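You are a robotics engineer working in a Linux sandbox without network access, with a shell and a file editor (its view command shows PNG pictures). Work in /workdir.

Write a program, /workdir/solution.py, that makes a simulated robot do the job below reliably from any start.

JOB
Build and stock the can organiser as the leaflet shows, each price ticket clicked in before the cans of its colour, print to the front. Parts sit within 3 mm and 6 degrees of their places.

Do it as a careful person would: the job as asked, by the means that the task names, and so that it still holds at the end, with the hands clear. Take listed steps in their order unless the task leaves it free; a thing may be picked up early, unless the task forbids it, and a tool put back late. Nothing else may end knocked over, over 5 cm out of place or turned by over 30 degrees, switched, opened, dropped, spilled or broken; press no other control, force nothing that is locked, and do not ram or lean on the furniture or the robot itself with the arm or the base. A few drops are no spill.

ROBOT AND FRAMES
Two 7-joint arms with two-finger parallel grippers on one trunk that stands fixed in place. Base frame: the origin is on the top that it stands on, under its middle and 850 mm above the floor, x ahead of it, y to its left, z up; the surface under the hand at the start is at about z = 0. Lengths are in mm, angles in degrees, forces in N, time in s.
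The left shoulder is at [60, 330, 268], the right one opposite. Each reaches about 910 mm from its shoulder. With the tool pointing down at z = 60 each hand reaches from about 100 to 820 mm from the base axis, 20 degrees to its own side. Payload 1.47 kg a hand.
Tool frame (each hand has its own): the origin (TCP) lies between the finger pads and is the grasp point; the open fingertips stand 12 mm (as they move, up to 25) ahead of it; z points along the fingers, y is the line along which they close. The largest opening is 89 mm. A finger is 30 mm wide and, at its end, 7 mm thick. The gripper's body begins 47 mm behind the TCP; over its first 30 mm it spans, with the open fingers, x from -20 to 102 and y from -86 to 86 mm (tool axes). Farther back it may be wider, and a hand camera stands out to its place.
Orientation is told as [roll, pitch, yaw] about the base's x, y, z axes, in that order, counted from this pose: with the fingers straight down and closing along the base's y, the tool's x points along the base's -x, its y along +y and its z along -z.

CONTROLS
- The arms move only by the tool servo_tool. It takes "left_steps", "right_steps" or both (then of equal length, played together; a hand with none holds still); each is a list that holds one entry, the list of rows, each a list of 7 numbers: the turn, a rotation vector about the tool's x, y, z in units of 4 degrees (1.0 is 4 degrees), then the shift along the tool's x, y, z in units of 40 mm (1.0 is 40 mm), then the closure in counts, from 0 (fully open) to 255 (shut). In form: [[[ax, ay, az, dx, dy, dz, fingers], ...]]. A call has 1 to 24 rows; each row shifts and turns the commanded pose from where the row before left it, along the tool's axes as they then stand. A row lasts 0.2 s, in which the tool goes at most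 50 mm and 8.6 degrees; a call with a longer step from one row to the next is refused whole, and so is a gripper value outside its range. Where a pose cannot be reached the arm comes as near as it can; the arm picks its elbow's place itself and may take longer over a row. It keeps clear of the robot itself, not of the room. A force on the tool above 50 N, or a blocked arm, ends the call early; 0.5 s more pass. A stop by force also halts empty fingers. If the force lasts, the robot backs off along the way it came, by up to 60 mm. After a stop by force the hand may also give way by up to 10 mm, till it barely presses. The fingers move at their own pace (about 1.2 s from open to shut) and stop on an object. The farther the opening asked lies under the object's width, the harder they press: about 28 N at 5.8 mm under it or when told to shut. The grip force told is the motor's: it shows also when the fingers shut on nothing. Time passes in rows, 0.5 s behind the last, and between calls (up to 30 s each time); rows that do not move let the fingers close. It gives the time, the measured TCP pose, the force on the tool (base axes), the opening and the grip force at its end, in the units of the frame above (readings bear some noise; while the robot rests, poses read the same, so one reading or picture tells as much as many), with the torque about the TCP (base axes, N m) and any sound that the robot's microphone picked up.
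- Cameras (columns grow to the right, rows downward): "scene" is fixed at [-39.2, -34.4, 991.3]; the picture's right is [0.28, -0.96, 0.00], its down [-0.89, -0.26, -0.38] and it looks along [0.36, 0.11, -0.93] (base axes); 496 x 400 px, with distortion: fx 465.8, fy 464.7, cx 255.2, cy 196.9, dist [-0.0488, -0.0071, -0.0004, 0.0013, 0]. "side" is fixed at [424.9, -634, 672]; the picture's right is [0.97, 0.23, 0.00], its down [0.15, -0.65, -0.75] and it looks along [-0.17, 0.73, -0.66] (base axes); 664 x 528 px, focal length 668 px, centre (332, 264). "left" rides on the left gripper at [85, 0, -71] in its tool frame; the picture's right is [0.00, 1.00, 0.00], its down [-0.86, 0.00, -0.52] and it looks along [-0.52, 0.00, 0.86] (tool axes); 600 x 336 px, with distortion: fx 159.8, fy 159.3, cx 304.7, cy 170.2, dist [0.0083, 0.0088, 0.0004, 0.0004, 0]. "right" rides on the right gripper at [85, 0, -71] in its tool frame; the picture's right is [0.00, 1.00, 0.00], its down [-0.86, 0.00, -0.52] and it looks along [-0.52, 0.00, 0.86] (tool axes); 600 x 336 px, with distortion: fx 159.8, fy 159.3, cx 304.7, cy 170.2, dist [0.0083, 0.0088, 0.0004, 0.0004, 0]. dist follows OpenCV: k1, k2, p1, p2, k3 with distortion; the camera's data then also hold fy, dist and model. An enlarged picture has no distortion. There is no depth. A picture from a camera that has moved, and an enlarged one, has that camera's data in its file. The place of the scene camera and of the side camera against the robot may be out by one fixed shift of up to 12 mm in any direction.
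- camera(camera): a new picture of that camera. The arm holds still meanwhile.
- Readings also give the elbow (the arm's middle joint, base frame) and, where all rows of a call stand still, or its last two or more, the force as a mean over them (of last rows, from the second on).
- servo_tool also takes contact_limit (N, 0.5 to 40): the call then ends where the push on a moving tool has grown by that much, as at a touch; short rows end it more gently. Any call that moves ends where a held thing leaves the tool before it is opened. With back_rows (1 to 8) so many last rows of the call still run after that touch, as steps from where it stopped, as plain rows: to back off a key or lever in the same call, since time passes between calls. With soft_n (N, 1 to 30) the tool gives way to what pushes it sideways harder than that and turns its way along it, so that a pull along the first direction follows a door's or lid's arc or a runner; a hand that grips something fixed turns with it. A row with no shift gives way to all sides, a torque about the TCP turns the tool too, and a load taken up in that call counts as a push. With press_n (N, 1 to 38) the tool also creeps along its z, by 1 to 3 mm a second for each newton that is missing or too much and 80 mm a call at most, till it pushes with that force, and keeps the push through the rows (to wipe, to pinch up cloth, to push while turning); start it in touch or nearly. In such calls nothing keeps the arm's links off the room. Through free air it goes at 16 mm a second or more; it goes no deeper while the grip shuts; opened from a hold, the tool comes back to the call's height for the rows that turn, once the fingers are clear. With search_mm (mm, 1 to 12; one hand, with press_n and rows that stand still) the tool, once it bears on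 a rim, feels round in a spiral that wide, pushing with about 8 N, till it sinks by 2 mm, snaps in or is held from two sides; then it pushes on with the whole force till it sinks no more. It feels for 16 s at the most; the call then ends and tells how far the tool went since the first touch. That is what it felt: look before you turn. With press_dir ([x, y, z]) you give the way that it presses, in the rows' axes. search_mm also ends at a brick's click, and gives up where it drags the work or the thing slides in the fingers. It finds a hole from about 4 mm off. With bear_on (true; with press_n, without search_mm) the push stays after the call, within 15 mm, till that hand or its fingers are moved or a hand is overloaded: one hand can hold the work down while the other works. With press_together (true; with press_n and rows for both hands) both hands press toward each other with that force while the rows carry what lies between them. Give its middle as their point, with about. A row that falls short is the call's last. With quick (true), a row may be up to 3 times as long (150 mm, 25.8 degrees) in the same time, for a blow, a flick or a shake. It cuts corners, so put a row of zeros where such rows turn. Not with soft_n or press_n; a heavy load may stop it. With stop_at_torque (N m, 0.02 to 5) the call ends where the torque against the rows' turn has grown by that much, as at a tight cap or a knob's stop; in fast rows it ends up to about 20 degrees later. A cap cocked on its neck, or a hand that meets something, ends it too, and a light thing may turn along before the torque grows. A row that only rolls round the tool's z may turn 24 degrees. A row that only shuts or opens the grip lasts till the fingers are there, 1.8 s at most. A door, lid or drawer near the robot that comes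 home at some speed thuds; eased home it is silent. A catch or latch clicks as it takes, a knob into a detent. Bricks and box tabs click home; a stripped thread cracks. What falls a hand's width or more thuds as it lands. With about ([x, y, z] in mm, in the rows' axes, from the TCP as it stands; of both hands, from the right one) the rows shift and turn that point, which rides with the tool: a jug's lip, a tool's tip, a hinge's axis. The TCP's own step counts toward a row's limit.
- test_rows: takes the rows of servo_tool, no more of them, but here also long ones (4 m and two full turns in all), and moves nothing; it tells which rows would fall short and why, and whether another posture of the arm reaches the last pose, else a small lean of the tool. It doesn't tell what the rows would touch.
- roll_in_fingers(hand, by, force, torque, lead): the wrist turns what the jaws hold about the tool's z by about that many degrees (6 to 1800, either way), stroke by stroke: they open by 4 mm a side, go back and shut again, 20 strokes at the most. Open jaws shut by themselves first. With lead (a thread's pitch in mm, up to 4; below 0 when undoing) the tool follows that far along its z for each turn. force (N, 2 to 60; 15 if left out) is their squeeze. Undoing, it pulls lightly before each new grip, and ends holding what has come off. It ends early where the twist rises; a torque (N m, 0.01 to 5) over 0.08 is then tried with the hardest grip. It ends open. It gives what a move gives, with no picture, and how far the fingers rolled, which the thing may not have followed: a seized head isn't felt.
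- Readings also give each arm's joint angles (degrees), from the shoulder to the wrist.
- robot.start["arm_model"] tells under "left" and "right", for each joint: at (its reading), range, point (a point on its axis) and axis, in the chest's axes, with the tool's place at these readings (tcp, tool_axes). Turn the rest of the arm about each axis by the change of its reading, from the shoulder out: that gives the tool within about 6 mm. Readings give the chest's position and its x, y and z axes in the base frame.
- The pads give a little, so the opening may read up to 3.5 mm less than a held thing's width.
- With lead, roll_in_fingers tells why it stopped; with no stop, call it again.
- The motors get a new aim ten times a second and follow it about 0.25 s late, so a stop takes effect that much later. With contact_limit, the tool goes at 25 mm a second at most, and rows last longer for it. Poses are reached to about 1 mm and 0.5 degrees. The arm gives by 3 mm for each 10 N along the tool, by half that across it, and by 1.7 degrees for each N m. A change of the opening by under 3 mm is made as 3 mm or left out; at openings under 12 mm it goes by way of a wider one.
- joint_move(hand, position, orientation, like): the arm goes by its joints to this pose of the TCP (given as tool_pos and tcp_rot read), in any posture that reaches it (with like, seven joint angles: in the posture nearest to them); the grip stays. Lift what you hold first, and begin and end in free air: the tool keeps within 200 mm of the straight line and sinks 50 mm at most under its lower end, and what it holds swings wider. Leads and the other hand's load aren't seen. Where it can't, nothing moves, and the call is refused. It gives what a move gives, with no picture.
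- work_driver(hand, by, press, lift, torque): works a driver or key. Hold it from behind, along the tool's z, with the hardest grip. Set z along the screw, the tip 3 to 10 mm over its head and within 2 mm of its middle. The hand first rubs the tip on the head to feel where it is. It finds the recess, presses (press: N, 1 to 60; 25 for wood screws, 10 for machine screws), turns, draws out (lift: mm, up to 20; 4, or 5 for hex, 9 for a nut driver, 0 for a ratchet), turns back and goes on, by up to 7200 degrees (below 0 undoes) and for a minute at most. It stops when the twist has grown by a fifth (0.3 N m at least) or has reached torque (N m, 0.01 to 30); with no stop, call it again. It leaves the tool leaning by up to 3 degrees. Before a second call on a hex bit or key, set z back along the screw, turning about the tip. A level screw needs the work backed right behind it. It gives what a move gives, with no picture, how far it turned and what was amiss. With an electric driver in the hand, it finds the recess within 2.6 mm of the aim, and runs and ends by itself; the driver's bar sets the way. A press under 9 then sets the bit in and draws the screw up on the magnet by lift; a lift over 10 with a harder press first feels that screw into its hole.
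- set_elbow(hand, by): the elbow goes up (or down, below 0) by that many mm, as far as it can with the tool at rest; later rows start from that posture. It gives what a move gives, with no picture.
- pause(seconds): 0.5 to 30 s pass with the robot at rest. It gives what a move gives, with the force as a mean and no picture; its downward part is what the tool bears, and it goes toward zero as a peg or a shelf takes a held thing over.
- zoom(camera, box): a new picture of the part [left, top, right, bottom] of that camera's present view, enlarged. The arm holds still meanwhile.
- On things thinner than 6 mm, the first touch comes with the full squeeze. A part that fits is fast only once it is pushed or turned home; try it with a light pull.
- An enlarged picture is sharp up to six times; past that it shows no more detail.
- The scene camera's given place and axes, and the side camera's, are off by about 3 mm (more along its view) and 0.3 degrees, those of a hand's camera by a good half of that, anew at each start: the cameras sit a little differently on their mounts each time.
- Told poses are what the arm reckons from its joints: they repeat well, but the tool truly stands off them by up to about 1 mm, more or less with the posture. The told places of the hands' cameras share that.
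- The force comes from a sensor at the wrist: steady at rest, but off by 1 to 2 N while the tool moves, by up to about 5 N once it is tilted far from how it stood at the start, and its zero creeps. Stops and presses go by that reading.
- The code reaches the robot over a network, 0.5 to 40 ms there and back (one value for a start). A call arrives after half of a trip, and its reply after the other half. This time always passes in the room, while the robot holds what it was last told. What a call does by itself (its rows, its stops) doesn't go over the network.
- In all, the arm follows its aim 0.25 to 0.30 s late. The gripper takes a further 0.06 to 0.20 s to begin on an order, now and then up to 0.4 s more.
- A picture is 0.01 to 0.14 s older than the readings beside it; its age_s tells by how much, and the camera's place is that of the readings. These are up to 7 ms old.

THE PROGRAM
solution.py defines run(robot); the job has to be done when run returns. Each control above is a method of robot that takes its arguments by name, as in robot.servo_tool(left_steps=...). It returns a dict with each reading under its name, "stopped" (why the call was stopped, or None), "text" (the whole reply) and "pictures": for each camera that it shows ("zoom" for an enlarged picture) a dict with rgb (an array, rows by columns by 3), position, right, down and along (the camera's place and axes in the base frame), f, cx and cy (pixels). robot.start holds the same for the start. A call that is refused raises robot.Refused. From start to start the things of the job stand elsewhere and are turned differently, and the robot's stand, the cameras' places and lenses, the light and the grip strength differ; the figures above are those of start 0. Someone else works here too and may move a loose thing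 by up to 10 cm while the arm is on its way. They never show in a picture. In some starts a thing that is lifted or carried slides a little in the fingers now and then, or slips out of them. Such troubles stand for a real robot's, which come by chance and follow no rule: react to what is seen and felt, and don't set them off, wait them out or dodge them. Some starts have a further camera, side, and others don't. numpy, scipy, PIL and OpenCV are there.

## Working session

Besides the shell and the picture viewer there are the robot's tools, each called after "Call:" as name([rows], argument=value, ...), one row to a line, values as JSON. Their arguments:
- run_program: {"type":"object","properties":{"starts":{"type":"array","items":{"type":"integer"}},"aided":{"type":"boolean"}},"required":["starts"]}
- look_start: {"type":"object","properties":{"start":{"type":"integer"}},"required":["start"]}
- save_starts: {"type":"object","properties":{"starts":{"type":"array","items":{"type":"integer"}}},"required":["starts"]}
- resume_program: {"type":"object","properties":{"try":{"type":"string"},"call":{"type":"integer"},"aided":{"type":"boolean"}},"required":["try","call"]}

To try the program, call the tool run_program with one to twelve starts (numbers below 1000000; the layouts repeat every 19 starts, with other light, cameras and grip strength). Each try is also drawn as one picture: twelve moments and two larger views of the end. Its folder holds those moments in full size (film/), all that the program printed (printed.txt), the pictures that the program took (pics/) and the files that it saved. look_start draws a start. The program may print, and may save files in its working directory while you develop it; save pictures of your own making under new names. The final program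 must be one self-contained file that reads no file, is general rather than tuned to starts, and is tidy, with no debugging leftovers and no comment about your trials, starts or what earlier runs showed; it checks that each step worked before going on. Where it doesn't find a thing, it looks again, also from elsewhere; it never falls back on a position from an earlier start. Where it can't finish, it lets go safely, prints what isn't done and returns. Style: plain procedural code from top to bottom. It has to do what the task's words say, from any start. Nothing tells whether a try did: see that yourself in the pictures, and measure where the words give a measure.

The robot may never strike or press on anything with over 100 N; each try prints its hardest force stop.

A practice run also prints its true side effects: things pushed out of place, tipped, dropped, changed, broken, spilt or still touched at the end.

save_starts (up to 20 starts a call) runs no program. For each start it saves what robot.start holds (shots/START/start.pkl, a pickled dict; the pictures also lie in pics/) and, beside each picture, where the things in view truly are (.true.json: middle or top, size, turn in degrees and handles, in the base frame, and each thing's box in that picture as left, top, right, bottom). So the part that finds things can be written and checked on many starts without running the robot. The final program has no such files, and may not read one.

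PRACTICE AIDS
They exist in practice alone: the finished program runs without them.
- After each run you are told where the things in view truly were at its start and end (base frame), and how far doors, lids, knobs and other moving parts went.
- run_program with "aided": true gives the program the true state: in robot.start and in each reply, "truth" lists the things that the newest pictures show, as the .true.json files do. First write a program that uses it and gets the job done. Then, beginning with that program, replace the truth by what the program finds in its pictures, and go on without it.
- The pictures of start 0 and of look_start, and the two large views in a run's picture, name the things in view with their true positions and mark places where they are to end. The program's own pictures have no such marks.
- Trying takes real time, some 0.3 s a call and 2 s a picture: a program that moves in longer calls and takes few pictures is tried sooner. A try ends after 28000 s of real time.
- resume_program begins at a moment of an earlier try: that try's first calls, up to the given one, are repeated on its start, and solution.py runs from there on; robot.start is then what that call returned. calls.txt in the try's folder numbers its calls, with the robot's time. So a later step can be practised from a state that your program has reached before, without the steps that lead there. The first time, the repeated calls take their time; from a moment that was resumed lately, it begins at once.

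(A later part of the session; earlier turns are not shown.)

```bash
cd /workdir && sed -n 1,330p src/e_job.py
```

```text
# ---------------------------------------------------------------------------------------------
# Finding the things

def new_part(kind, colour, pose):
    return SimpleNamespace(kind=kind, colour=colour, pose=pose, step=None)


def move_base(cell, pose):
    """Note a new pose of the base, and of all that stands in it."""
    for part in cell.parts:
        if part.step is not None:
            part.pose = pose @ inverse(cell.base) @ part.pose
    cell.base = pose


def views_over(cell, point, size, height=330, ahead=30):
    """Views from above of a place, one after the other, each from elsewhere."""
    for hand in sorted(HANDS, key=lambda name: np.linalg.norm(point - SHOULDERS[name])):
        for side in (0, 180, 90, -90):
            poses = [upright(*point[:2], height, side + yaw) @ shift(ahead + x) @ DOWN
                     for yaw in (0, 30, -30) for x in (0, -30, 40)]
            if hover(cell, hand, poses):
                yield hand, look(cell, hand, shift(*point), size)


def find_rack(cell):
    """Find the rack with the plates. It also tells where the furniture stands."""
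    slots = [(kind, colour, upright(x, y, 0, yaw)) for kind, colour, x, y, yaw in RACK_SLOTS]
    edges = np.concatenate([carried(slot, top_edges(kind, colour)) for kind, colour, slot in slots])
    middle = np.array([330, 380, CARRIER_TOP])
    for camera, size in (("right", (420, 600, 60)), ("left", (420, 600, 60)), ("scene", (420, 600, 60))):
        view = look(cell, camera, shift(*middle), size)
        for pose, score in search(view, edges, middle, 200, np.arange(-12, 13, 2), 2):
            parts = [new_part(kind, colour, pose @ slot) for kind, colour, slot in slots]
            view.covers += [part_block(part, -1) for part in parts]
            move, share = fit_parts(view, pose, parts)
            del view.covers[-len(parts):]
            log(cell, "rack", camera, move @ pose, score, share)  # DEV
            if share > 0.5:
                cell.parts += [new_part(part.kind, part.colour, move @ part.pose) for part in parts]
                cell.anchor = (move @ pose)[:3, 3] * (1, 1, 0)
                return
    raise RuntimeError("the rack with the plates was not found")


def spot_base(cell, view, middle, radius):
    """Look for the base in one view, however it is turned. Returns whether it was there."""
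    slots = [edge_points(transform(slot, rectangle(*SLOT_SIZE)), "black", 4) for slot in empty_slots(cell)]
    tops = [carried(seat_pose(np.eye(4), part.step), top_edges(part.kind, part.colour))
            for part in cell.parts if part.step is not None]
    edges = np.concatenate([edge_points(rectangle(*BASE_SIZE[:2]), "black", 8)] + slots + tops)
    fits = [fit_base(cell, view, pose) for pose, _ in search(view, edges, middle, radius, np.arange(0, 360, 2), 3)]
    pose, share = max(fits, key=lambda fit: fit[1])
    log(cell, "base spotted", pose, [fit[1] for fit in fits])  # DEV
    if share > 0.55:
        move_base(cell, pose)
    return share > 0.55


def find_base(cell):
    middle = cell.anchor + (-20, -250, 0) if cell.base is None else cell.base[:3, 3] * (1, 1, 0)
    middle, size = middle + (0, 0, BASE_SIZE[2]), (400, 400, 0)
    if not spot_base(cell, look(cell, cell.active, shift(*middle), size), middle, 150):
        if not any(spot_base(cell, view, middle, 170) for _, view in views_over(cell, middle, size)):
            raise RuntimeError("the base was not found")


def calibrate(cell, hand):
    """Learn how a hand's camera sits on its mount, from two views of the base."""
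    views, yaws = [], np.arange(0, 360, 30)
    for _ in range(4):
        x, y = cell.base[:2, 3]
        if not hover(cell, hand, [upright(x, y, 200, yaw) @ shift(out) @ DOWN for yaw in yaws for out in (20, -20)]):
            break
        view = look(cell, hand, cell.base, (*BASE_SIZE[:2], 0))
        pose, share = fit_base(cell, view, cell.base, (9, 3, 1.2))
        log(cell, "calibration view", hand, pose, share)  # DEV
        if share < 0.6 or views and apart(pose, cell.base)[0] > 8:
            views = []
            find_base(cell)
            continue
        move_base(cell, pose)
        views.append(view)
        if len(views) == 2:
            cell.corrections[hand] = camera_correction(views, cell.base, empty_slots(cell))
            log(cell, "correction", cell.corrections[hand][:3, 3], apart(np.eye(4), cell.corrections[hand])[1])  # DEV
            return
        now = yaw_of(tool_pose(cell, hand) @ DOWN)
        yaws = [yaw for yaw in range(0, 360, 30) if abs(wrapped(yaw - now)) > 110]


def missing(cell, kind):
    """The colours of the parts of a kind whose whereabouts are not known."""
    colours = [step[1] for step in LEAFLET if step[0] == kind]
    for part in cell.parts:
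        if part.kind == kind:
            colours.remove(part.colour)
    return colours


def confirm(cell, hand, part):
    """Zoom in on a place where a can or ticket seems to stand, and note it if one does."""
    width, _, height = SIZES[part.kind]
    ball = transform(part.pose, [(0, 0, height)])[None], np.array([10])
    if gaps(obstacles(cell), *ball).min() < -5:
        return
    view = look(cell, hand, part.pose, (width + 20, width + 20, height))
    if part.kind == "can":
        part.pose, score = fit_can(view, part.pose)
        found, colour = score > 0.26, can_colour(view, part.pose)
    else:
        move, score = fit_parts(view, part.pose, [part])
        part.pose = move @ part.pose
        found, colour = score > 0.55, ticket_colour(view, part.pose)
    log(cell, "  confirm", part.kind, part.colour, part.pose, score, colour, getattr(view, "note", None))  # DEV
    if found and colour in missing(cell, part.kind) and part.colour in (colour, None):
        cell.parts.append(new_part(part.kind, colour, part.pose))


def find_stock(cell):
    """Find the cans and tickets whose whereabouts are not known."""
    middle = cell.anchor + (-10, -514, CARRIER_TOP)
    for hand, view in views_over(cell, middle + (0, 0, 50), (270, 270, 0)):
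        for pose, score in search(view, rim_edges(RIM_RADII[::2]), middle, 220, count=10, grain=1.5, lines=True):
            if missing(cell, "can") and score > 0.3:
                confirm(cell, hand, new_part("can", None, pose))
        for colour in ("orange", "blue", "black"):
            if colour not in missing(cell, "ticket"):
                continue
            in_row = [part.pose @ shift(side * TICKET_PITCH) for part in cell.parts for side in (1, -1)
                      if part.kind == "ticket" and part.step is None and colour == "black"]
            spotted = search(view, top_edges("ticket", colour), middle - (95, 0, 0), 130, np.arange(-180, 0, 4), 3)
            for pose in in_row + [pose for pose, _ in spotted]:
                if colour in missing(cell, "ticket"):
                    confirm(cell, hand, new_part("ticket", colour, pose))
        if len(cell.parts) == len(LEAFLET):
            return
    raise RuntimeError("not all cans and tickets were found")


def survey(cell):
    raised = cell.aim["right"].copy()
    raised[[0, 2], 3] = 380, 370
    servo(cell, "right", (raised, 45))
    find_rack(cell)
    cell.rest = {hand: rest_posture(cell, hand) for hand in HANDS}
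    find_base(cell)
    calibrate(cell, "right")
    find_stock(cell)
    calibrate(cell, "left")


def follow_carrier(cell, view, part, radius=0):
    """Note how the rack or the tray that a part came in has moved, by what still stands in it."""
    kinds = PLATES if part.kind in PLATES else ("can", "ticket")
    group = [item for item in cell.parts if item.kind in kinds and item.step is None and stands(item)]
    members = [item for item in group if item.kind != "can"]
    if not members:
        return
    middle = shift(*np.mean([item.pose[:2, 3] for item in members], 0), CARRIER_TOP)
    move, share = fit_parts(view, middle, members)
    if share < 0.4 and radius:
        tops = [carried(levelled(inverse(middle) @ item.pose), top_edges(item.kind, item.colour)) for item in members]
        (pose, _), = search(view, np.concatenate(tops), middle[:3, 3], radius, range(-60, 61, 2))
        moved = [new_part(item.kind, item.colour, pose @ inverse(middle) @ item.pose) for item in members]
        move, share = fit_parts(imagine(view, covers=[part_block(item, -1) for item in moved]), pose, moved)
        move = move @ pose @ inverse(middle)
    log(cell, "  carrier", apart(move @ middle, middle), share, verbose=not radius)  # DEV
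    if share > 0.5:
        for item in [item for item in group if item is not part] + [part]:
            item.pose = move @ item.pose
        cell.vacated = [(kind, move @ slot if kind in kinds else slot) for kind, slot in cell.vacated]


def find_again(cell, part, last=None):
    """Look from several sides for a part that has gone from its place, or fell on its way from there."""
    log(cell, "LOST", part.kind, part.colour, part.pose, last, cell.heard)  # DEV
    cell.parts = [item for item in cell.parts if item is not part]
    if last is None:
        for _, view in islice(views_over(cell, part.pose[:3, 3], (440, 440, 60)), 1):
            follow_carrier(cell, view, part, 130)
    first = part.pose[:2, 3]
    last = first if last is None else last[:2]
    places = list(np.linspace(last, first, int(np.ceil(np.linalg.norm(last - first) / 150)) + 1))
    spot, level, height = (spot_can, 110, 330) if part.kind == "can" else (spot_part, CARRIER_TOP, 240)
    for place in places + [last + step for step in ((0, 150), (0, -150), (-130, 0), (130, 0))]:
        middle = np.r_[place, level]
        views = [view for _, view in islice(views_over(cell, middle, (260, 260, 40), height, -30), 4)]
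        pose = spot(cell, views, part, middle) if len(views) > 1 else None
        if pose is not None:
            part.pose = pose
            cell.parts.append(part)
            return
    raise RuntimeError(f"a {part.colour} {part.kind} was not found again")


def measure_part(view, part):
    """Where a view shows a part that is about where it should be, or None."""
    if part.kind == "can":
        pose, share = fit_can(view, part.pose)
        view.share = share  # DEV
        return pose if share > 0.28 else None
    if not stands(part):
        pose, share = fit_freely([view], part, part.pose, (2.5, 1.2), (1, 1, 1, 0.5, 0.5, 0.5))
        view.share = share  # DEV
        return pose if share > 0.45 else None
    # A plate may lean either way in its slot.
    fits = [fit_freely([view], part, levelled(part.pose) @ turn("x", lean), (5, 2.5, 1.2), (9, 9, 0, 3, 0, 9))
            for lean in ((0,) if part.kind == "ticket" else (0, 4.5, -4.5))]
    pose, share = fits[0] if fits[0][1] > 0.9 else max(fits, key=lambda fit: fit[1])
    view.share = share  # DEV
    return pose if share > 0.55 else None


def see_part(cell, part):
    """Measure a part afresh from above. Returns whether it is still about where it was."""
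    width, _, height = SIZES[part.kind]
    depth = 150 if "stop" in part.kind and stands(part) and part.step is None else 60
    view = look(cell, cell.active, part.pose, (width + 30, depth, height))
    if part.kind in PLATES and stands(part) and part.step is None:
        follow_carrier(cell, view, part)
    pose = measure_part(view, part)
    log(cell, "  seen", pose, view.share, pose is not None and apart(pose, part.pose), pose is not None and tilt_of(pose), truth(cell, part, pose))  # DEV
    if pose is None:
        return False
    part.pose = pose
    if part.kind == "ticket" and shows_print(view, pose) not in (facing(view, pose) > 0, None):
        part.pose = pose @ turn("z", 180)
        log(cell, "PRINT FLIPPED")  # DEV
    return True


def see_base(cell):
    """Measure the base afresh from above. Returns whether it is still about where it was."""
    view = look(cell, cell.active, cell.base, (*BASE_SIZE[:2], 60))
    pose, share = fit_base(cell, view, cell.base)
    log(cell, "  base", pose, "moved", apart(pose, cell.base), share, verbose=share > 0.6)  # DEV
    if share > 0.45:
        move_base(cell, pose)
    return share > 0.45


# ---------------------------------------------------------------------------------------------
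# Handling one part

def shut_on(cell, hand, width):
    """Shut the fingers. Returns whether they have met something of this width."""
    # The fingertips advance as they close, so they go all the way only once they have met it.
    for gap in (width - 9, 0):
        set_fingers(cell, hand, gap)
        log(cell, "  grip", reading(cell, hand, "finger_gap"), reading(cell, hand, "contact_force"), verbose=True)  # DEV
        if abs(reading(cell, hand, "finger_gap") - width) > (2.5 if width < 9 else 4):
            return False
    return True


def come_down(cell, hand, goal, clear, beyond):
    """Come down to a pose, feeling the way over the last stretch and a little beyond.

    Returns how far short of the pose that ended, or None if the arm could not follow.
    """
    way = way_in(goal)
    near = shift(*way * clear) @ goal
    height = max(cell.aim[hand][2, 3] - near[2, 3], 0)
    stopped = (servo(cell, hand, (shift(z=height) @ near, 20), (near, 35))
               or servo(cell, hand, (shift(*way * -beyond) @ goal, 4), contact_limit=7))
    if not stopped and apart(tool_pose(cell, hand), cell.aim[hand])[0] > 3 + beyond:
        log(cell, "FELL SHORT", tool_pose(cell, hand), cell.aim[hand])  # DEV
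        return None
    return (tool_pose(cell, hand) - goal)[:3, 3] @ way


def rise(cell, hand, height, way=(0, 0, 1)):
    start = cell.aim[hand]
    clear = shift(*np.multiply(way, 14)) @ start
    return servo(cell, hand, (clear, 7), (shift(z=height - 14) @ clear, 35))


def press_down(cell, hand, rows, **options):
    down = tool_pose(cell, hand)[:3, :3].T @ (0, 0, -1)
    stopped = servo_rows(cell, hand, np.zeros((rows, 6)), press_dir=down.tolist(), **options)
    cell.aim[hand] = tool_pose(cell, hand)
    log(cell, "   pressed", options, cell.aim[hand][:3, 3], reading(cell, hand, "contact_force"), cell.heard)  # DEV
    return stopped or ""


def grip(cell, plan):
    """Take hold of a part. Returns whether the fingers have it."""
    hand, part, width = plan.hand, plan.part, grip_width(plan.part.kind, plan.grasp)
    take_turn(cell, hand)
    set_fingers(cell, hand, open_gap(width))
    if not arrive(cell, hand, plan.posture):
        return False
    before, over = part.pose, cell.aim[hand]
    if not see_part(cell, part):
        if part.step is None:
            find_again(cell, part)
        else:
            find_base(cell)
        return False
    if part.kind == "can":
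        plan.grasp = turn("z", yaw_of(before) - yaw_of(part.pose)) @ plan.grasp
    elif apart(before, part.pose)[1] > 15:
        return False
    goal = grasp_frame(part) @ plan.grasp
    # To pinch a fallen part by its edges, the fingertips first feel for the ground beside it.
    by_edges = width > 9 and not stands(part)
    above = come_down(cell, hand, goal, 36, 6 * by_edges)
    log(cell, "  reached", above, reading(cell, hand, "contact_force"), verbose=stands(part))  # DEV
    if above is not None and above < 3:
        if by_edges:
            servo(cell, hand, (shift(*way_in(goal) * 1.2) @ tool_pose(cell, hand), 3))
        if shut_on(cell, hand, width):
            missed = (inverse(goal) @ tool_pose(cell, hand))[:3, 3] * (1, 0, 1)
            cell.held[hand] = held_part(part, plan.grasp @ shift(*missed))
            return True
    log(cell, "GRIP FAILED", above, tool_pose(cell, hand), reading(cell, hand, "finger_gap"))  # DEV
    if above is None or not stands(part):
        cell.failed[hand].append(plan.posture)
    set_fingers(cell, hand, open_gap(width))
    rise(cell, hand, over[2, 3] - cell.aim[hand][2, 3], way_in(goal))
    return False


def let_go(cell, hand):
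    """Take the weight off the hand, open it, and rise."""
    held = cell.held[hand]
    if reading(cell, hand, "contact_force")[2] > 1.5:
```

```bash
cd /workdir && sed -n 330,640p src/e_job.py
```

```text
    if reading(cell, hand, "contact_force")[2] > 1.5:
        eased = cell.aim[hand].copy()
        eased[2, 3] = tool_pose(cell, hand)[2, 3] + 0.5
        servo(cell, hand, (eased, 5))
    log(cell, "  let go", reading(cell, hand, "contact_force"), verbose=True)  # DEV
    set_fingers(cell, hand, release_gap(held.width))
    cell.held[hand] = None
    rise(cell, hand, carry_height(cell, held.part))


def hand_over(cell, seat):
    """Pass the held part to the other hand, which takes it by a better grasp."""
    giver, taker = cell.active, other(cell.active)
    held, plan = cell.held[giver], plan_hand_over(cell, seat)
    if plan is None:
        raise RuntimeError(f"no hand can bring the {held.part.kind} to its place")
    taking = held_part(held.part, plan.grasp)
    set_fingers(cell, taker, open_gap(taking.width))
    if not arrive(cell, giver, plan.postures[giver]) or servo(cell, giver, (plan.pose @ inverse(held.in_hand), 20)):
        return
    goal = held.part.pose @ plan.grasp
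    if holds(cell, giver) and arrive(cell, taker, plan.postures[taker]):
        stopped = (servo(cell, taker, (goal @ shift(z=-40), 15)) or servo(cell, taker, (goal, 4), contact_limit=7))
        log(cell, "  taker", stopped, (inverse(goal) @ tool_pose(cell, taker))[:3, 3], truth(cell, held.part))  # DEV
        if apart(tool_pose(cell, taker), goal)[0] < 3 and shut_on(cell, taker, taking.width):
            cell.held, cell.active = {giver: None, taker: taking}, taker
        empty = other(cell.active)
        set_fingers(cell, empty, release_gap(held.width) if empty == giver else open_gap(taking.width))
        servo(cell, empty, (cell.aim[empty] @ shift(z=-30), 7), (cell.aim[empty] @ shift(z=-70), 20))
        log(cell, "HANDED OVER", cell.active == taker)  # DEV
    take_turn(cell, cell.active)


def is_caught(cell, hand):
    """Feel whether the tabs of the held part are in their slots: there they cannot be moved aside."""
    held, start = cell.held[hand], cell.aim[hand].copy()
    aside = (start @ held.in_hand)[:3, 0 if held.part.kind == "divider" else 1] * (7, 7, 0)
    start[2, 3] = tool_pose(cell, hand)[2, 3] + 2.5
    servo(cell, hand, (start, 5))
    caught = servo(cell, hand, (shift(*aside) @ start, 1), contact_limit=4) is not None
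    log(cell, "  caught", caught, tool_pose(cell, hand)[:3, 3] - start[:3, 3], reading(cell, hand, "contact_force"))  # DEV
    servo(cell, hand, (start, 5), (shift(z=-2.5) @ start, 3))
    return caught


def find_slot(cell, hand, goal):
    """Bring the tabs of the held part into their slots, feeling for them if need be."""
    along = unit((goal @ cell.held[hand].in_hand)[:3, 0] * (1, 1, 0))
    for offset in (0, 5, -5, 10, -10):
        aim = shift(*along * offset) @ goal
        above = come_down(cell, hand, aim, TAB_DEPTH + SAG + 6, 12)
        log(cell, "  down", above, offset, reading(cell, hand, "contact_force"), cell.heard)  # DEV
        if above is None or not holds(cell, hand):
            return False
        # A part that stops too high either stands on the rim or has slid down in the fingers.
        if above > 2.5 and (above < 7.5 or is_caught(cell, hand)):
            press_down(cell, hand, 3, press_n=10)
        elif above > 2.5 and "sank" not in press_down(cell, hand, 2, press_n=12, search_mm=4):
            if "snap" not in cell.heard and not is_caught(cell, hand):
                rise(cell, hand, 14)
                continue
        return True
    return False


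def click_home(cell, hand):
    """Press the held ticket down until it clicks, or at least holds against a light pull."""
    for force in (14, 22, 32):
        if "snap" not in cell.heard:
            press_down(cell, hand, 5, press_n=force)
    if "snap" in cell.heard:
        return True
    servo(cell, hand, (shift(z=0.5) @ tool_pose(cell, hand), 3))
    return servo(cell, hand, (shift(z=5) @ cell.aim[hand], 0.5), contact_limit=3) is not None


def insert(cell, hand, seat, click):
    """Lower the held part into a place. Returns whether it went home."""
    goal = seat @ inverse(cell.held[hand].in_hand)
    cell.heard = []
    if cell.held[hand].part.kind == "can":
        above = come_down(cell, hand, goal, 100, 12)
        log(cell, "  down", above, reading(cell, hand, "contact_force"), cell.heard)  # DEV
        return above is not None and above < SAG + 5 and holds(cell, hand)
    return find_slot(cell, hand, goal) and (not click or click_home(cell, hand))


def deliver(cell, step, stopover):
    """Carry the held part to its seat, or to a stopover, and put it in. Returns False if it slips out."""
    part, misses = cell.held[cell.active].part, 0
    for _ in range(9):
        hand, seat = cell.active, seat_pose(cell.base, step)
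        if not holds(cell, hand):
            return False
        plan = plan_delivery(cell, hand, cell.held[hand], seat if stopover is None else stopover)
        if plan is None or misses == 2:
            slots = stopovers(cell, part, seat) if in_reach(cell, part, seat) else free_slots(cell, part)
            slots = (slot for slot in slots if plan_delivery(cell, hand, cell.held[hand], slot))
            stopover, misses = next(slots, None) if tilt_of(cell.held[hand].in_hand @ DOWN) < 50 else None, 0
            log(cell, "NO DELIVERY", stopover)  # DEV
            if stopover is None and plan is None:
                hand_over(cell, seat)
        elif not arrive(cell, hand, plan.posture):
            continue
        elif stopover is None and not see_base(cell):
            find_base(cell)
        else:
            look(cell, hand, part.pose, (90, 90, 50)) if "truth" in cell.readings else None  # DEV
            log(cell, "  load", truth(cell, part))  # DEV
            over = cell.aim[hand]
            seat = (seat_pose(cell.base, step) if stopover is None else stopover) @ turn("z", plan.spin)
            if insert(cell, hand, seat, click=part.kind == "ticket" and stopover is None):
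                let_go(cell, hand)
                part.pose, part.step = seat, step if stopover is None else None
                return True
            rise(cell, hand, over[2, 3] - cell.aim[hand][2, 3])
            misses += 1
    raise RuntimeError(f"the {part.kind} does not go into its place")


# ---------------------------------------------------------------------------------------------
# The job

def misfit(cell, part, pose):
    """How far the middle of a part at this pose is from where it belongs."""
    middle = shift(z=SIZES[part.kind][2] / 2)
    return apart(pose @ middle, seat_pose(cell.base, part.step) @ middle)[0]


def is_off(cell, part, pose):
    """Whether a can stands too far aside, or a plate leans in its slot."""
    if part.kind == "can":
        return misfit(cell, part, pose) > 1.6
    return part.kind != "ticket" and tilt_of(pose) > 2.5


def settle(cell, part):
    """Check a part that has been put in, and right it if need be. One that is out of its place is loose again."""
    for _ in range(3):
        if not see_part(cell, part) and part.kind != "ticket":
            if not see_base(cell):
                find_base(cell)
            find_again(cell, part, part.pose[:3, 3])
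        log(cell, "  check", inverse(seat_pose(cell.base, part.step)) @ part.pose, misfit(cell, part, part.pose), tilt_of(part.pose))  # DEV
        if misfit(cell, part, part.pose) > 7 or not stands(part):
            log(cell, "OUT OF ITS PLACE")  # DEV
            part.step = None
            return
        plan = is_off(cell, part, part.pose) and plan_transfer(cell, part, levelled(part.pose))
        if not plan:
            return
        log(cell, "RIGHTING")  # DEV
        if grip(cell, plan):
            hand, pose = plan.hand, levelled(part.pose)
            if part.kind == "can":
                pose[:3, 3] = seat_pose(cell.base, part.step)[:3, 3]
                servo(cell, hand, (shift(z=2) @ cell.aim[hand], 2))
                come_down(cell, hand, pose @ inverse(cell.held[hand].in_hand), 2, 5)
            let_go(cell, hand)
            part.pose = pose


def inspect(cell, kinds):
    """Look the organiser over from two sides, and see to the parts of these kinds that seem to be off."""
    parts = [part for part in cell.parts if part.step is not None and part.kind in kinds]
    measured = []
    for _, view in islice(views_over(cell, cell.base[:3, 3], (230, 230, 111), 270), 2):
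        pose, share = fit_base(cell, view, cell.base)
        if share > 0.45:
            move_base(cell, pose)
            measured.append([measure_part(view, part) for part in parts])
            log(cell, "inspect", share, [pose is not None and (misfit(cell, part, pose) if part.kind == "can" else tilt_of(pose)) for part, pose in zip(parts, measured[-1])])  # DEV
    for part, poses in zip(parts, zip(*measured)):
        poses = [pose for pose in poses if pose is not None]
        if not poses:
            find_again(cell, part, part.pose[:3, 3])
            settle(cell, part)
        elif all(is_off(cell, part, pose) for pose in poses):
            log(cell, "SUSPECT", part.step)  # DEV
            plan = plan_transfer(cell, part, levelled(part.pose))
            if plan:
                take_turn(cell, plan.hand)
                if arrive(cell, plan.hand, plan.posture):
                    settle(cell, part)


def make_room(cell):
    """Slide the base, by the foot of a plate in it, to where the hands can reach all of its places."""
    handles = [part for part in cell.parts if part.step is not None and part.kind in ("tall stop", "divider")]
    goal = cell.base[0, 3] + (best_slide(cell) if handles else 0)
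    # The best handle is pulled square to its face, on a line through the middle of the base.
    handles.sort(key=lambda part: abs(part.pose[1, 3] - cell.base[1, 3]) + 100 * abs(part.pose[0, 0]))
    for handle in handles[:2] * 2:
        slide = goal - cell.base[0, 3]
        if abs(slide) < 8 or handle.step is None:
            continue
        plan = plan_transfer(cell, handle, shift(slide) @ levelled(handle.pose), deeper=SIZES[handle.kind][2] - 47)
        if plan and grip(cell, plan):
            hand, start, before = plan.hand, tool_pose(cell, plan.hand), handle.pose
            servo(cell, hand, (shift(slide + 8 * np.sign(slide)) @ cell.aim[hand], 2), contact_limit=38)
            log(cell, "  slid", tool_pose(cell, hand)[:3, 3] - start[:3, 3], reading(cell, hand, "contact_force"))  # DEV
            servo(cell, hand, (shift(-7 * np.sign(slide)) @ cell.aim[hand], 2))
            move = shift(*(tool_pose(cell, hand) - start)[:2, 3])
            let_go(cell, hand)
            handle.pose = before
            move_base(cell, move @ cell.base)
            if not see_base(cell):
                find_base(cell)
            settle(cell, handle)


def try_step(cell, step):
    """Fetch a part and put it in, or get as far with that as the parts allow."""
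    kind, colour = LEAFLET[step][:2]
    plan = plan_step(cell, step)
    if kind in PLATES and (not plan or plan.cost > 22 and stands(plan.part)):
        make_room(cell)
        plan = plan_step(cell, step)
    if not plan and not any(cell.failed.values()):
        raise RuntimeError(f"no hand can bring a {colour} {kind} to its place")
    if not plan:
        cell.failed = {hand: [] for hand in HANDS}
        return
    part = plan.part
    log(cell, step, part.kind, part.colour, plan.hand, "lean", plan.lean, "cost", plan.cost, plan.stopover)  # DEV
    if not grip(cell, plan):
        return
    origin = part.pose
    if stands(part) and all(apart(origin, slot)[0] > 20 for _, slot in cell.vacated):
        cell.vacated.append((kind, levelled(origin)))
    rise(cell, plan.hand, carry_height(cell, part))
    if not deliver(cell, step, plan.stopover):
        log(cell, "SLIPPED OUT", cell.heard)  # DEV
        last = part.pose[:3, 3]
        cell.held, part.pose = dict.fromkeys(HANDS), origin
        if np.linalg.norm((last - origin[:3, 3])[:2]) > 20:
            find_again(cell, part, last)
    elif part.step is not None:
        settle(cell, part)


def open_steps(cell):
    done = [part.step for part in cell.parts]
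    return [step for step in range(len(LEAFLET)) if step not in done]


def build(cell, end):
    """Do the leaflet's steps before this one, each until its part sits in its place."""
    tries = [0] * end
    while min(open_steps(cell), default=end) < end:
        step = open_steps(cell)[0]
        tries[step] += 1
        if tries[step] > 12:
            raise RuntimeError(f"the {LEAFLET[step][0]} could not be put in")
        try_step(cell, step)


def do_job(cell):
    build(cell, sum(kind in PLATES for kind, *_ in LEAFLET))
    make_room(cell)
    inspect(cell, PLATES)
    build(cell, len(LEAFLET))
    inspect(cell, ("can",))
    build(cell, len(LEAFLET))


def set_down(cell):
    """Put what a hand still holds back where it came from, or else on what is below it."""
    hand, held = cell.active, cell.held[cell.active]
    if held and holds(cell, hand):
        plans = (plan_delivery(cell, hand, held, slot) for slot in free_slots(cell, held.part))
        over_rack = postures(hand, upright(*cell.anchor[:2] - (0, 130 * (hand == "right")), 230) @ DOWN)
        any(arrive(cell, hand, posture) for posture in [plan.posture for plan in plans if plan] + list(over_rack[:4]))
        servo(cell, hand, (shift(z=-cell.aim[hand][2, 3]) @ cell.aim[hand], 4), contact_limit=5)
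        let_go(cell, hand)
    cell.held = dict.fromkeys(HANDS)


def new_cell(robot):
    """All that is known about the robot and its surroundings."""
    cell = SimpleNamespace(robot=robot, readings=dict(robot.start), heard=[], active="right", rest={},
                           held=dict.fromkeys(HANDS), counts=dict.fromkeys(HANDS, 0), corrections={},
                           failed={hand: [] for hand in HANDS}, margins=MARGINS[0],
                           anchor=None, base=None, parts=[], vacated=[])
    cell.aim = {hand: tool_pose(cell, hand) for hand in HANDS}
    cell.mounts = {hand: inverse(cell.aim[hand]) @ camera_pose(robot.start["pictures"][hand]) for hand in HANDS}
    return cell


def run(robot):
    cell = new_cell(robot)
    try:
        survey(cell)
        do_job(cell)
    except (RuntimeError, robot.Refused) as trouble:
        print("Stopped:", trouble)
        set_down(cell)
    for hand in cell.rest:
        if np.abs(joints_of(cell, hand) - cell.rest[hand]).max() > 5:
            travel(cell, hand, cell.rest[hand])
    undone = [f"{LEAFLET[step][1]} {LEAFLET[step][0]}" for step in open_steps(cell)]
    print("Not in place: " + ", ".join(undone) if undone else "The organiser is built and stocked.")
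    log(cell, "end", _time.time() - _T0)  # DEV
```

```bash
cd /workdir && ls runs | tail -15; for k in 117 122; do echo == $k; grep -vE ' ~' runs/029_start$k/log.txt | awk '/slide|slid/ && !f {f=1} f' | cut -c1-200 | head -70; done
```

```text
028_start109
028_start110
028_start111
029_start112
029_start113
029_start114
029_start115
029_start116
029_start117
029_start118
029_start122
029_start123
029_start126
029_start127
029_start130
== 117
 355 #268 v50    slide 0 inf
 355 #268 v50    slide 25 28.5
 355 #268 v50    slide -25 inf
 355 #268 v50    slide 45 22.4
 355 #268 v50    slide -45 inf
 362 #272 v51   seen <347.8 254.8 18.0|-88.1> 1.0 (0.68 0.34) 0.19 
 374 #277 v51   slid (48.0 -0.60 -0.30) (-13.4 1.3 8.6)
 380 #282 v52   base <331.9 252.2 18.0|1.8> moved (0.30 0.05) 0.52
 382 #284 v53   seen <394.3 253.6 18.0|-88.3> 1.0 (0.65 5.3) 5.1 
 382 #284 v53   check <0.5 0.4 0.0|-0.1> 3.8 5.1
 382 #284 v53 RIGHTING
 386 #288 v54   seen <394.3 253.7 18.0|-88.2> 0.85 (0.18 0.12) 5.0 
 395 #295 v55   seen <393.9 254.2 18.0|-88.1> 0.98 (0.54 0.10) 0.04 
 395 #295 v55   check <-0.1 0.1 0.0|0.1> 0.08 0.04
 398 #298 v56 inspect 0.85 (4.6 2.8 0.44 0.49 0.79 0.84 0.52 0.03 0.06 0.22)
 404 #301 v57 inspect 0.86 (2.2 4.1 0.09 0.10 0.25 0.22 0.08 0.73 0.12 0.49)
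 404 #301 v57 SUSPECT 1
 411 #304 v58   seen <399.6 188.7 17.7|-88.9> 0.75 (4.6 1.3) 0.69 
 411 #304 v58   check <-1.0 4.1 -0.3|-0.6> 4.7 0.69
 411 #304 v58 10 can orange left lean 0 cost 1.6 None
 417 #308 v59   seen <380.8 -7.8 16.0|0.0> 0.56 (1.0 0.00) 0.00 
 430 #317 v60   load 
 438 #320 v60   down -0.10 (0.10 0.30 -1.9) ()
 442 #324 v61   seen <364.3 252.3 18.0|1.0> 0.55 (1.4 0.80) 0.00 
 442 #324 v61   check <1.3 -0.4 0.0|-0.8> 1.4 0.00
 442 #324 v61 11 can blue left lean -15 cost 6.5 None
 451 #329 v62   seen <380.6 -79.3 16.0|25.0> 0.49 (0.32 1.0) 0.00 
 465 #338 v63   load 
 473 #341 v63   down 0.30 (0.10 0.30 -1.8) ()
 477 #345 v64   seen <366.3 185.5 18.0|1.0> 0.53 (1.4 0.62) 0.00 
 477 #345 v64   check <0.8 -1.2 0.0|-0.6> 1.4 0.00
 477 #345 v64 12 can black left lean 0 cost 6.8 None
 483 #350 v65   seen <280.7 -79.1 16.0|0.0> 0.50 (0.57 1.0) 0.00 
 499 #360 v66   base <331.5 251.9 18.0|1.8> moved (0.65 0.17) 0.57
 499 #360 v66   load 
 508 #363 v66   down 0.30 (-0.20 0.10 -1.6) ()
 512 #367 v67   seen <361.4 317.6 18.0|2.0> 0.54 (1.3 0.21) 0.00 
 512 #367 v67   check <0.5 -1.2 0.0|0.2> 1.3 0.00
 512 #367 v67 13 can orange left lean 0 cost 2.3 None
 519 #372 v68   seen <280.6 64.3 16.0|25.0> 0.50 (0.81 1.0) 0.00 
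 531 #380 v69   load 
 538 #383 v69   down 6.6 (-0.10 0.20 -1.8) ()
 543 #387 v70   seen <308.7 249.5 18.0|1.0> 0.53 (1.5 0.81) 0.00 
 543 #387 v70   check <0.9 -1.2 0.0|-0.8> 1.5 0.00
 543 #387 v70 14 can blue left lean 0 cost 11.0 None
 549 #392 v71   seen <280.5 -8.0 16.0|49.0> 0.53 (1.1 0.00) 0.00 
 560 #400 v72   base <331.3 252.0 18.0|1.8> moved (0.54 0.01) 0.56
 560 #400 v72   load 
 568 #403 v72   down 0.50 (0.00 0.20 -2.0) ()
 572 #407 v73   seen <309.8 185.3 18.0|5.0> 0.48 (0.00 3.2) 0.00 
 572 #407 v73   check <0.0 -0.0 0.0|3.2> 0.00 0.00
 572 #407 v73 15 can black left lean 0 cost 6.4 None
 578 #411 v74   seen <380.4 64.4 16.0|-26.0> 0.52 (0.58 5.0) 0.00 
 592 #420 v75   base <331.0 252.3 18.0|1.8> moved (0.40 0.04) 0.46
 592 #420 v75   load 
 600 #423 v75   down -0.00 (0.00 0.30 -1.9) ()
 605 #427 v76   seen <305.2 317.5 18.0|0.0> 0.49 (0.20 1.8) 0.00 
 605 #427 v76   check <-0.2 0.0 0.0|-1.8> 0.20 0.00
 605 #427 v76 16 ticket blue left lean 0 cost 6.1 None
 610 #432 v77   seen <200.7 64.6 16.0|-90.0> 1.0 (0.63 0.44) 0.43 
 621 #440 v78   load 
 626 #442 v78   down 0.30 0 (0.80 0.80 -2.1) (snap)
 630 #446 v79   seen <253.8 184.0 18.0|-88.2> 1.0 (0.12 0.41) 0.41 
 630 #446 v79   check <-0.1 -0.0 0.0|-0.1> 0.17 0.41
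 630 #446 v79 17 ticket orange left lean 0 cost 19.1 None
 637 #451 v80   seen <200.7 -79.3 16.0|-90.0> 0.99 (0.16 0.58) 0.46 
 649 #460 v81   load 
 653 #462 v81   down 5.0 0 (1.2 0.30 -2.7) (snap)
 654 #463 v81    pressed {'press_n': 10} (247.6 249.6 65.4) (-4.1 2.4 10.4) (snap)
 659 #468 v82   seen <251.4 249.8 18.0|-88.3> 1.0 (0.22 0.23) 0.23 
== 122
 207 #163 v37    slide 0 inf
 207 #163 v37    slide 25 inf
 207 #163 v37    slide -25 inf
 207 #163 v37    slide 45 inf
 207 #163 v37    slide -45 inf
 207 #163 v37    slide 70 23.2
 216 #168 v38   seen <317.5 262.1 18.0|-87.2> 0.98 (0.19 0.37) 0.04 
 230 #173 v38   slid (71.1 0.00 -0.30) (-15.3 0.00 11.1)
 237 #180 v40   seen <387.0 262.1 18.0|-87.4> 1.0 (0.28 5.4) 5.5 
 237 #180 v40   check <-0.3 0.0 -0.0|-0.0> 3.6 5.5
 237 #180 v40 RIGHTING
 240 #184 v41   seen <386.9 262.0 18.0|-87.4> 1.0 (0.17 0.02) 5.5 
 250 #191 v42   seen <386.8 262.2 18.0|-87.4> 0.97 (0.18 0.23) 0.22 
 250 #191 v42   check <-0.4 -0.2 0.0|0.0> 0.43 0.22
 250 #191 v42 5 low stop green left lean 15 cost 11.0 None
 255 #196 v43   seen <205.1 435.1 16.0|-90.2> 1.0 (0.13 0.23) 0.23 
 265 #203 v44   load 
 270 #205 v44   down -0.20 0 (-0.20 0.70 0.90) ()
 274 #209 v45   seen <267.6 322.0 18.0|-87.6> 1.0 (0.62 0.13) 0.03 
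 274 #209 v45   check <0.4 -0.5 0.0|-0.1> 0.63 0.03
 274 #209 v45 6 divider white left lean 0 cost 3.7 None
 279 #214 v46   seen <355.1 590.4 16.0|-0.2> 1.0 (0.17 0.08) 0.03 
 291 #223 v47   load 
 296 #225 v47   down -0.10 0 (-1.2 0.60 1.7) ()
 301 #230 v48   seen <337.8 160.2 18.0|2.5> 1.0 (0.32 0.27) 0.08 
 301 #230 v48   check <-0.2 -0.2 0.0|-0.3> 0.29 0.08
 301 #230 v48 7 divider white left lean 0 cost 5.0 None
 307 #235 v49   seen <355.4 534.7 16.0|-0.1> 0.93 (0.14 0.07) 0.05 
 314 #239 v49 STOP servo_tool stopped in row 5 (left hand): the held thing left the tool; the commanded pose is now the measured one
 314 #239 v49 SLIPPED OUT ()
 314 #239 v49 7 divider white left lean 0 cost 2.7 None
 317 #243 v50   seen <355.1 534.7 16.0|-0.2> 0.93 (0.44 0.03) 0.06 
 330 #251 v51   load 
 334 #253 v51   down -0.10 0 (0.40 0.30 0.30) ()
 338 #257 v52   seen <334.8 226.5 18.0|-177.2> 1.0 (0.07 0.17) 0.12 
 338 #257 v52   check <0.1 0.0 0.0|-179.9> 0.11 0.12
 338 #257 v52 8 divider white left lean 0 cost 5.7 None
 345 #262 v53   seen <355.1 478.7 16.0|-0.1> 0.93 (0.06 0.04) 0.04 
 356 #269 v54   load 
 360 #271 v54   down 3.1 0 (-0.40 0.60 1.1) ()
 362 #272 v54    pressed {'press_n': 10} (331.0 292.2 71.7) (-3.9 1.1 8.8) ()
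 367 #277 v55   seen <331.9 291.9 18.0|-177.3> 1.0 (0.35 0.15) 0.15 
 367 #277 v55   check <0.3 -0.2 0.0|-180.0> 0.31 0.15
 367 #277 v55 9 divider white left lean 0 cost 4.4 None
 373 #281 v56   seen <355.0 422.9 16.0|-0.1> 1.0 (0.14 0.16) 0.16 
 382 #288 v57   load 
 387 #290 v57   down 0.10 0 (0.60 0.30 -0.10) ()
 391 #294 v58   seen <328.6 357.8 18.1|2.4> 0.94 (0.73 0.78) 0.72 
 391 #294 v58   check <0.5 -0.5 0.1|-0.3> 0.55 0.72
 391 #294 v58    slide 0 23.4
 391 #294 v58    slide 25 19.4
 391 #294 v58    slide -25 inf
 391 #294 v58    slide 45 17.3
 397 #297 v59 inspect 0.87 (4.2 4.8 0.01 0.71 6.6 0.06 0.04 0.24 0.07 0.09)
 403 #300 v60 inspect 0.85 (6.3 5.5 0.22 0.65 0.09 0.01 0.04 0.50 0.23 0.44)
 403 #300 v60 SUSPECT 2
 408 #303 v61   seen <384.7 327.2 18.0|-87.4> 0.96 (0.70 5.0) 5.4 
 408 #303 v61   check <0.4 0.6 -0.0|-0.0> 4.1 5.4
 408 #303 v61 RIGHTING
 411 #307 v62   seen <384.7 327.3 18.0|-87.4> 0.92 (0.08 0.03) 5.4 
 420 #314 v63   seen <384.6 327.5 18.0|-87.5> 0.98 (0.27 0.18) 0.17 
 420 #314 v63   check <0.0 0.5 -0.0|-0.1> 0.41 0.17
 420 #314 v63 SUSPECT 1
 423 #317 v64   seen <390.8 195.7 17.9|-87.5> 0.91 (0.84 4.9) 5.3 
 423 #317 v64   check <0.1 0.7 -0.1|-0.1> 4.2 5.3
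 423 #317 v64 RIGHTING
 427 #321 v65   seen <390.7 195.5 18.0|-87.5> 0.92 (0.23 0.04) 5.3 
 436 #328 v66   seen <390.7 195.9 18.0|-87.5> 0.98 (0.40 0.16) 0.16 
 436 #328 v66   check <-0.2 0.5 -0.0|-0.2> 0.48 0.16
 436 #328 v66 10 can orange left lean 0 cost 1.7 None
```

```bash
cd /workdir && grep -vE ' ~' runs/029_start122/log.txt | awk '/^ 436/ && !f {f=1} f' | cut -c1-200 | head -90; cat dev/sum.py; cat dev/rp.py; cat dev/end.py
```

```text
 436 #328 v66   seen <390.7 195.9 18.0|-87.5> 0.98 (0.40 0.16) 0.16 
 436 #328 v66   check <-0.2 0.5 -0.0|-0.2> 0.48 0.16
 436 #328 v66 10 can orange left lean 0 cost 1.7 None
 442 #332 v67   seen <380.3 -6.7 16.0|-2.0> 0.54 (0.86 3.0) 0.00 
 456 #341 v68   load 
 465 #344 v68   down -0.20 (0.30 0.30 -1.8) ()
 469 #348 v69   seen <358.2 259.3 18.0|3.0> 0.51 (1.5 0.46) 0.00 
 469 #348 v69   check <1.3 -0.9 0.0|0.5> 1.5 0.00
 469 #348 v69 11 can blue left lean 0 cost 6.2 None
 475 #353 v70   seen <380.4 -78.7 16.0|24.0> 0.48 (0.57 2.0) 0.00 
 489 #362 v71   load 
 498 #365 v71   down -0.30 (0.50 0.20 -1.7) ()
 502 #369 v72   seen <360.1 194.3 18.0|2.0> 0.51 (0.10 0.57) 0.00 
 502 #369 v72   check <0.1 -0.0 0.0|-0.6> 0.10 0.00
 502 #369 v72 12 can black left lean 0 cost 5.4 None
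 508 #374 v73   seen <280.4 -78.8 16.0|-1.0> 0.45 (0.14 3.0) 0.00 
 523 #383 v74   load 
 532 #386 v74   down -0.30 (0.40 0.00 -1.7) ()
 535 #390 v75   seen <353.5 326.0 18.0|1.0> 0.53 (0.32 1.6) 0.00 
 535 #390 v75   check <-0.3 0.1 0.0|-1.6> 0.32 0.00
 535 #390 v75 13 can orange left lean 0 cost 2.2 None
 542 #395 v76   seen <266.9 81.6 16.0|-156.0> 0.52 (0.98 0.00) 0.00 
 554 #403 v77   load 
 562 #406 v77   down 0.10 (0.70 -0.10 -0.80) ()
 566 #410 v78   seen <302.1 257.7 18.0|180.0> 0.48 (0.60 2.6) 0.00 
 566 #410 v78   check <0.6 -0.0 0.0|177.4> 0.60 0.00
 566 #410 v78 14 can blue left lean 0 cost 10.6 None
 572 #415 v79   seen <279.8 -7.5 16.0|49.0> 0.54 (0.71 2.0) 0.00 
 585 #423 v80   load 
 593 #426 v80   down 0.10 (0.40 0.30 -1.8) ()
 597 #430 v81   seen <305.8 192.5 18.0|3.0> 0.53 (1.4 0.43) 0.00 
 597 #430 v81   check <1.4 0.2 0.0|0.4> 1.4 0.00
 597 #430 v81 15 can black left lean 0 cost 10.0 None
 603 #434 v82   seen <379.6 65.0 16.0|-25.0> 0.45 (0.81 1.0) 0.00 
 616 #443 v83   load 
 625 #446 v83   down 0.00 (0.70 0.20 -1.7) ()
 629 #450 v84   seen <299.6 324.0 18.0|2.0> 0.54 (1.3 0.65) 0.00 
 629 #450 v84   check <1.3 -0.1 0.0|-0.7> 1.3 0.00
 629 #450 v84 16 ticket blue left lean 0 cost 7.0 None
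 634 #455 v85   seen <200.1 65.3 16.0|-90.1> 1.0 (0.89 0.54) 0.43 
 645 #463 v86   load 
 651 #465 v86   down 1.3 0 (0.20 0.40 1.5) ()
 652 #466 v86    pressed {'press_n': 14} (244.5 189.3 60.7) (-4.1 3.7 13.2) (snap)
 657 #471 v87   seen <248.5 190.0 18.0|-87.5> 1.0 (0.23 0.59) 0.59 
 657 #471 v87   check <-0.2 0.2 0.0|-0.1> 0.17 0.59
 657 #471 v87 17 ticket orange left lean 7 cost 17.6 None
 664 #476 v88   seen <199.8 -78.6 16.0|-90.1> 0.98 (1.2 0.23) 0.12 
 677 #485 v89   load 
 682 #487 v89   down 1.4 0 (0.80 0.30 0.60) ()
 684 #488 v89    pressed {'press_n': 14} (242.6 255.4 60.1) (-4.9 1.5 13.7) (snap)
 690 #493 v90   seen <245.5 255.6 18.0|-87.2> 1.0 (0.17 0.24) 0.12 
 690 #493 v90   check <-0.1 0.1 0.0|0.2> 0.15 0.12
 690 #493 v90 18 ticket black left lean 7 cost 21.7 None
 695 #498 v91   seen <199.9 -6.5 16.0|-90.1> 0.94 (0.95 0.19) 0.17 
 708 #507 v92   load 
 712 #509 v92   down 0.10 0 (1.4 0.40 0.30) (snap)
 716 #513 v93   seen <242.3 321.5 18.0|-87.4> 0.80 (0.27 0.34) 0.34 
 716 #513 v93   check <-0.1 0.2 0.0|0.0> 0.19 0.34
 720 #516 v94 inspect 0.81 (1.5 1.1 1.5 1.1 2.0 0.70)
 727 #519 v95 inspect 0.68 (1.1 1.5 1.4 1.2 1.8 False)
 727 #519 v95 SUSPECT 10
 734 #522 v96   seen <357.1 258.7 18.0|5.0> 0.50 (0.85 1.9) 0.00 
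 734 #522 v96   check <0.9 -1.6 0.0|2.3> 1.9 0.00
 734 #522 v96 RIGHTING
 740 #526 v97   seen <357.2 258.8 18.0|3.0> 0.51 (0.14 2.0) 0.00 
 753 #537 v98   seen <356.6 260.0 18.0|4.0> 0.53 (0.58 1.00) 0.00 
 753 #537 v98   check <0.5 -0.3 0.0|1.3> 0.58 0.00
 757 #539 v98 end 1437.2
import sys,glob,re
for d in sorted(glob.glob(f'/workdir/runs/{sys.argv[1]}_*'),key=lambda d:int(d.split('start')[1])):
    L=open(d+'/log.txt').read().splitlines()
    pr=open(d+'/printed.txt').read().strip()[-300:] if glob.glob(d+'/printed.txt') else ''
    s=int(d.split('start')[1]); print('==',s,'layout',s%19,L[-1].strip(),pr)
    step=''
    for l in L:
        m=re.match(r' *\d+ #\d+ v\d+ (\d+ \w.*?) lean',l)
        if m: step=m.group(1)
        bad=re.search(r'[A-Z]{4}|slid ',l) and '~' not in l
        m=re.search(r'  down (\S+)',l)
        if m and (m.group(1)=='None' or abs(float(m.group(1)))>4): bad=True
        m=re.search(r'load true d\((\S+) (\S+) (\S+)\) yaw (\S+) tilt (\S+)',l)
        if m and 'ticket' not in step and len(sys.argv)>2 and (max(abs(float(m.group(i))) for i in (1,2,3))>3.6 or abs(float(m.group(5)))>3): bad=True
        m=re.search(r'moved \((\S+) ',l)
        if m and float(m.group(1))>6: bad=True
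        if bad: print('  ',step,'|',re.sub(' +',' ',l)[:190])
import sys,json,glob,pickle,time,os
import numpy as np
sys.path.insert(0,'/workdir')
exec(''.join(open(f).read() for f in sorted(glob.glob('/workdir/src/[a-e]_*.py'))))
_d=open('/workdir/src/z_dev.py').read()
exec(_d[:_d.index('def log(')]+_d[_d.index('def heard('):_d.index('_N = [0]')])
QUIET=[False]
def log(cell,*items,verbose=False):
    if not QUIET[0]: print(' '.join(_fmt(x) for x in items))
from dev.u import load,SH
from mont import mont
np.set_printoptions(suppress=True,precision=2,linewidth=200)
def files(run): return sorted(glob.glob(f'/workdir/runs/{run}/pics/*_zoom.png'),key=lambda f:int(os.path.basename(f).split('_')[0]))
def records(run):
    out=[]
    with open(f'/workdir/runs/{run}/views.pkl','rb') as f:
        while True:
            try: out.append(pickle.load(f))
            except EOFError: return out
def V(f,corr=np.eye(4)):
    p=load(f); v=as_view(p,corr); v.rgb=p['rgb']; v.calibrated=not np.allclose(corr,np.eye(4)); return v
def replay(run,k,recs=None):
    r=(recs or records(run))[k]; cell=SimpleNamespace(**r['state'])
    v=V(files(run)[k],cell.corrections.get(r['camera'],np.eye(4))); v.covers=list(r['covers']); v.why=r['why']; v.camera=r['camera']
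    return cell,v
def draw(view,items,zoom=1,gamma=.7):
    im=cv2.resize((255*(view.rgb/255.)**gamma).astype('u1'),None,fx=zoom,fy=zoom,interpolation=cv2.INTER_CUBIC)
    for pts,col in items:
        for u,v in project(view,pts):
            if abs(u)<5000 and abs(v)<5000: cv2.circle(im,(int(((u+.5)*zoom-.5)*16),int(((v+.5)*zoom-.5)*16)),12,col,-1,cv2.LINE_AA,4)
    return im
def outline(view,part): return transform(part.pose,part_edges(view,part.pose,part.kind,part.colour)[:,:3])
def things(cell):
    t=cell.readings.get('truth') or []
    return t['things'] if isinstance(t,dict) else t
def recal(run,R):
    out={}
    for h in HANDS:
        ks=[k for k,r in enumerate(R) if r['why']=='calibrate' and r['camera']==h][-2:]
        cv=[replay(run,k,R) for k in ks]; cell=cv[-1][0]
        pose,_=fit_base(cell,cv[-1][1],cell.base,(9,3,1.2))
        out[h]=camera_correction([v for _,v in cv],upright(*pose[:2,3],18,yaw_of(pose)),empty_slots(cell))
    return out
def replay2(run,k,R,corr):
    cell,v=replay(run,k,R)
    if v.camera in corr: v.pose=v.pose@inverse(cell.corrections.get(v.camera,np.eye(4)))@corr[v.camera]
    return cell,v
# stdin lines: start | base x y yaw | 4 dividers, 3 low, 3 tall, 5 cans as x y pairs
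import sys,numpy as np
from scipy.optimize import least_squares
P={'d':[(8,y) for y in(-99,-33,33,99)],'l':[(-54,y) for y in(-66,0,66)],'t':[(62,y) for y in(-66,0,66)],
   's':[(31.5,66),(-23.6,66)],'a':[(31.5,0),(-23.6,0)],'p':[(31.5,-66),(-23.6,-66)]}
K='ddddllltttssaap'
for line in sys.stdin:
    if not line.strip(): continue
    n,b,r=line.split('|'); b=np.array(b.split(),float); r=np.array(r.split(),float).reshape(-1,2)
    def err(p):
        c,s=np.cos(np.radians(p[2])),np.sin(np.radians(p[2])); q=(r-p[:2])@np.array([[c,-s],[s,c]])
        return np.array([min((x-np.array(t) for t in P[k]),key=np.linalg.norm) for x,k in zip(q,K)])
    p=least_squares(lambda p:np.r_[err(p)[:7].ravel(),p[:2]-b[:2]],[b[0],b[1],b[2]+90]).x
    e=err(p); d=np.hypot(*e.T)
    print(n,'div/low max %.1f'%d[:7].max(),'tall',d[7:10].round(1),'cans',d[10:].round(1),e[10:].round(1).tolist())
```

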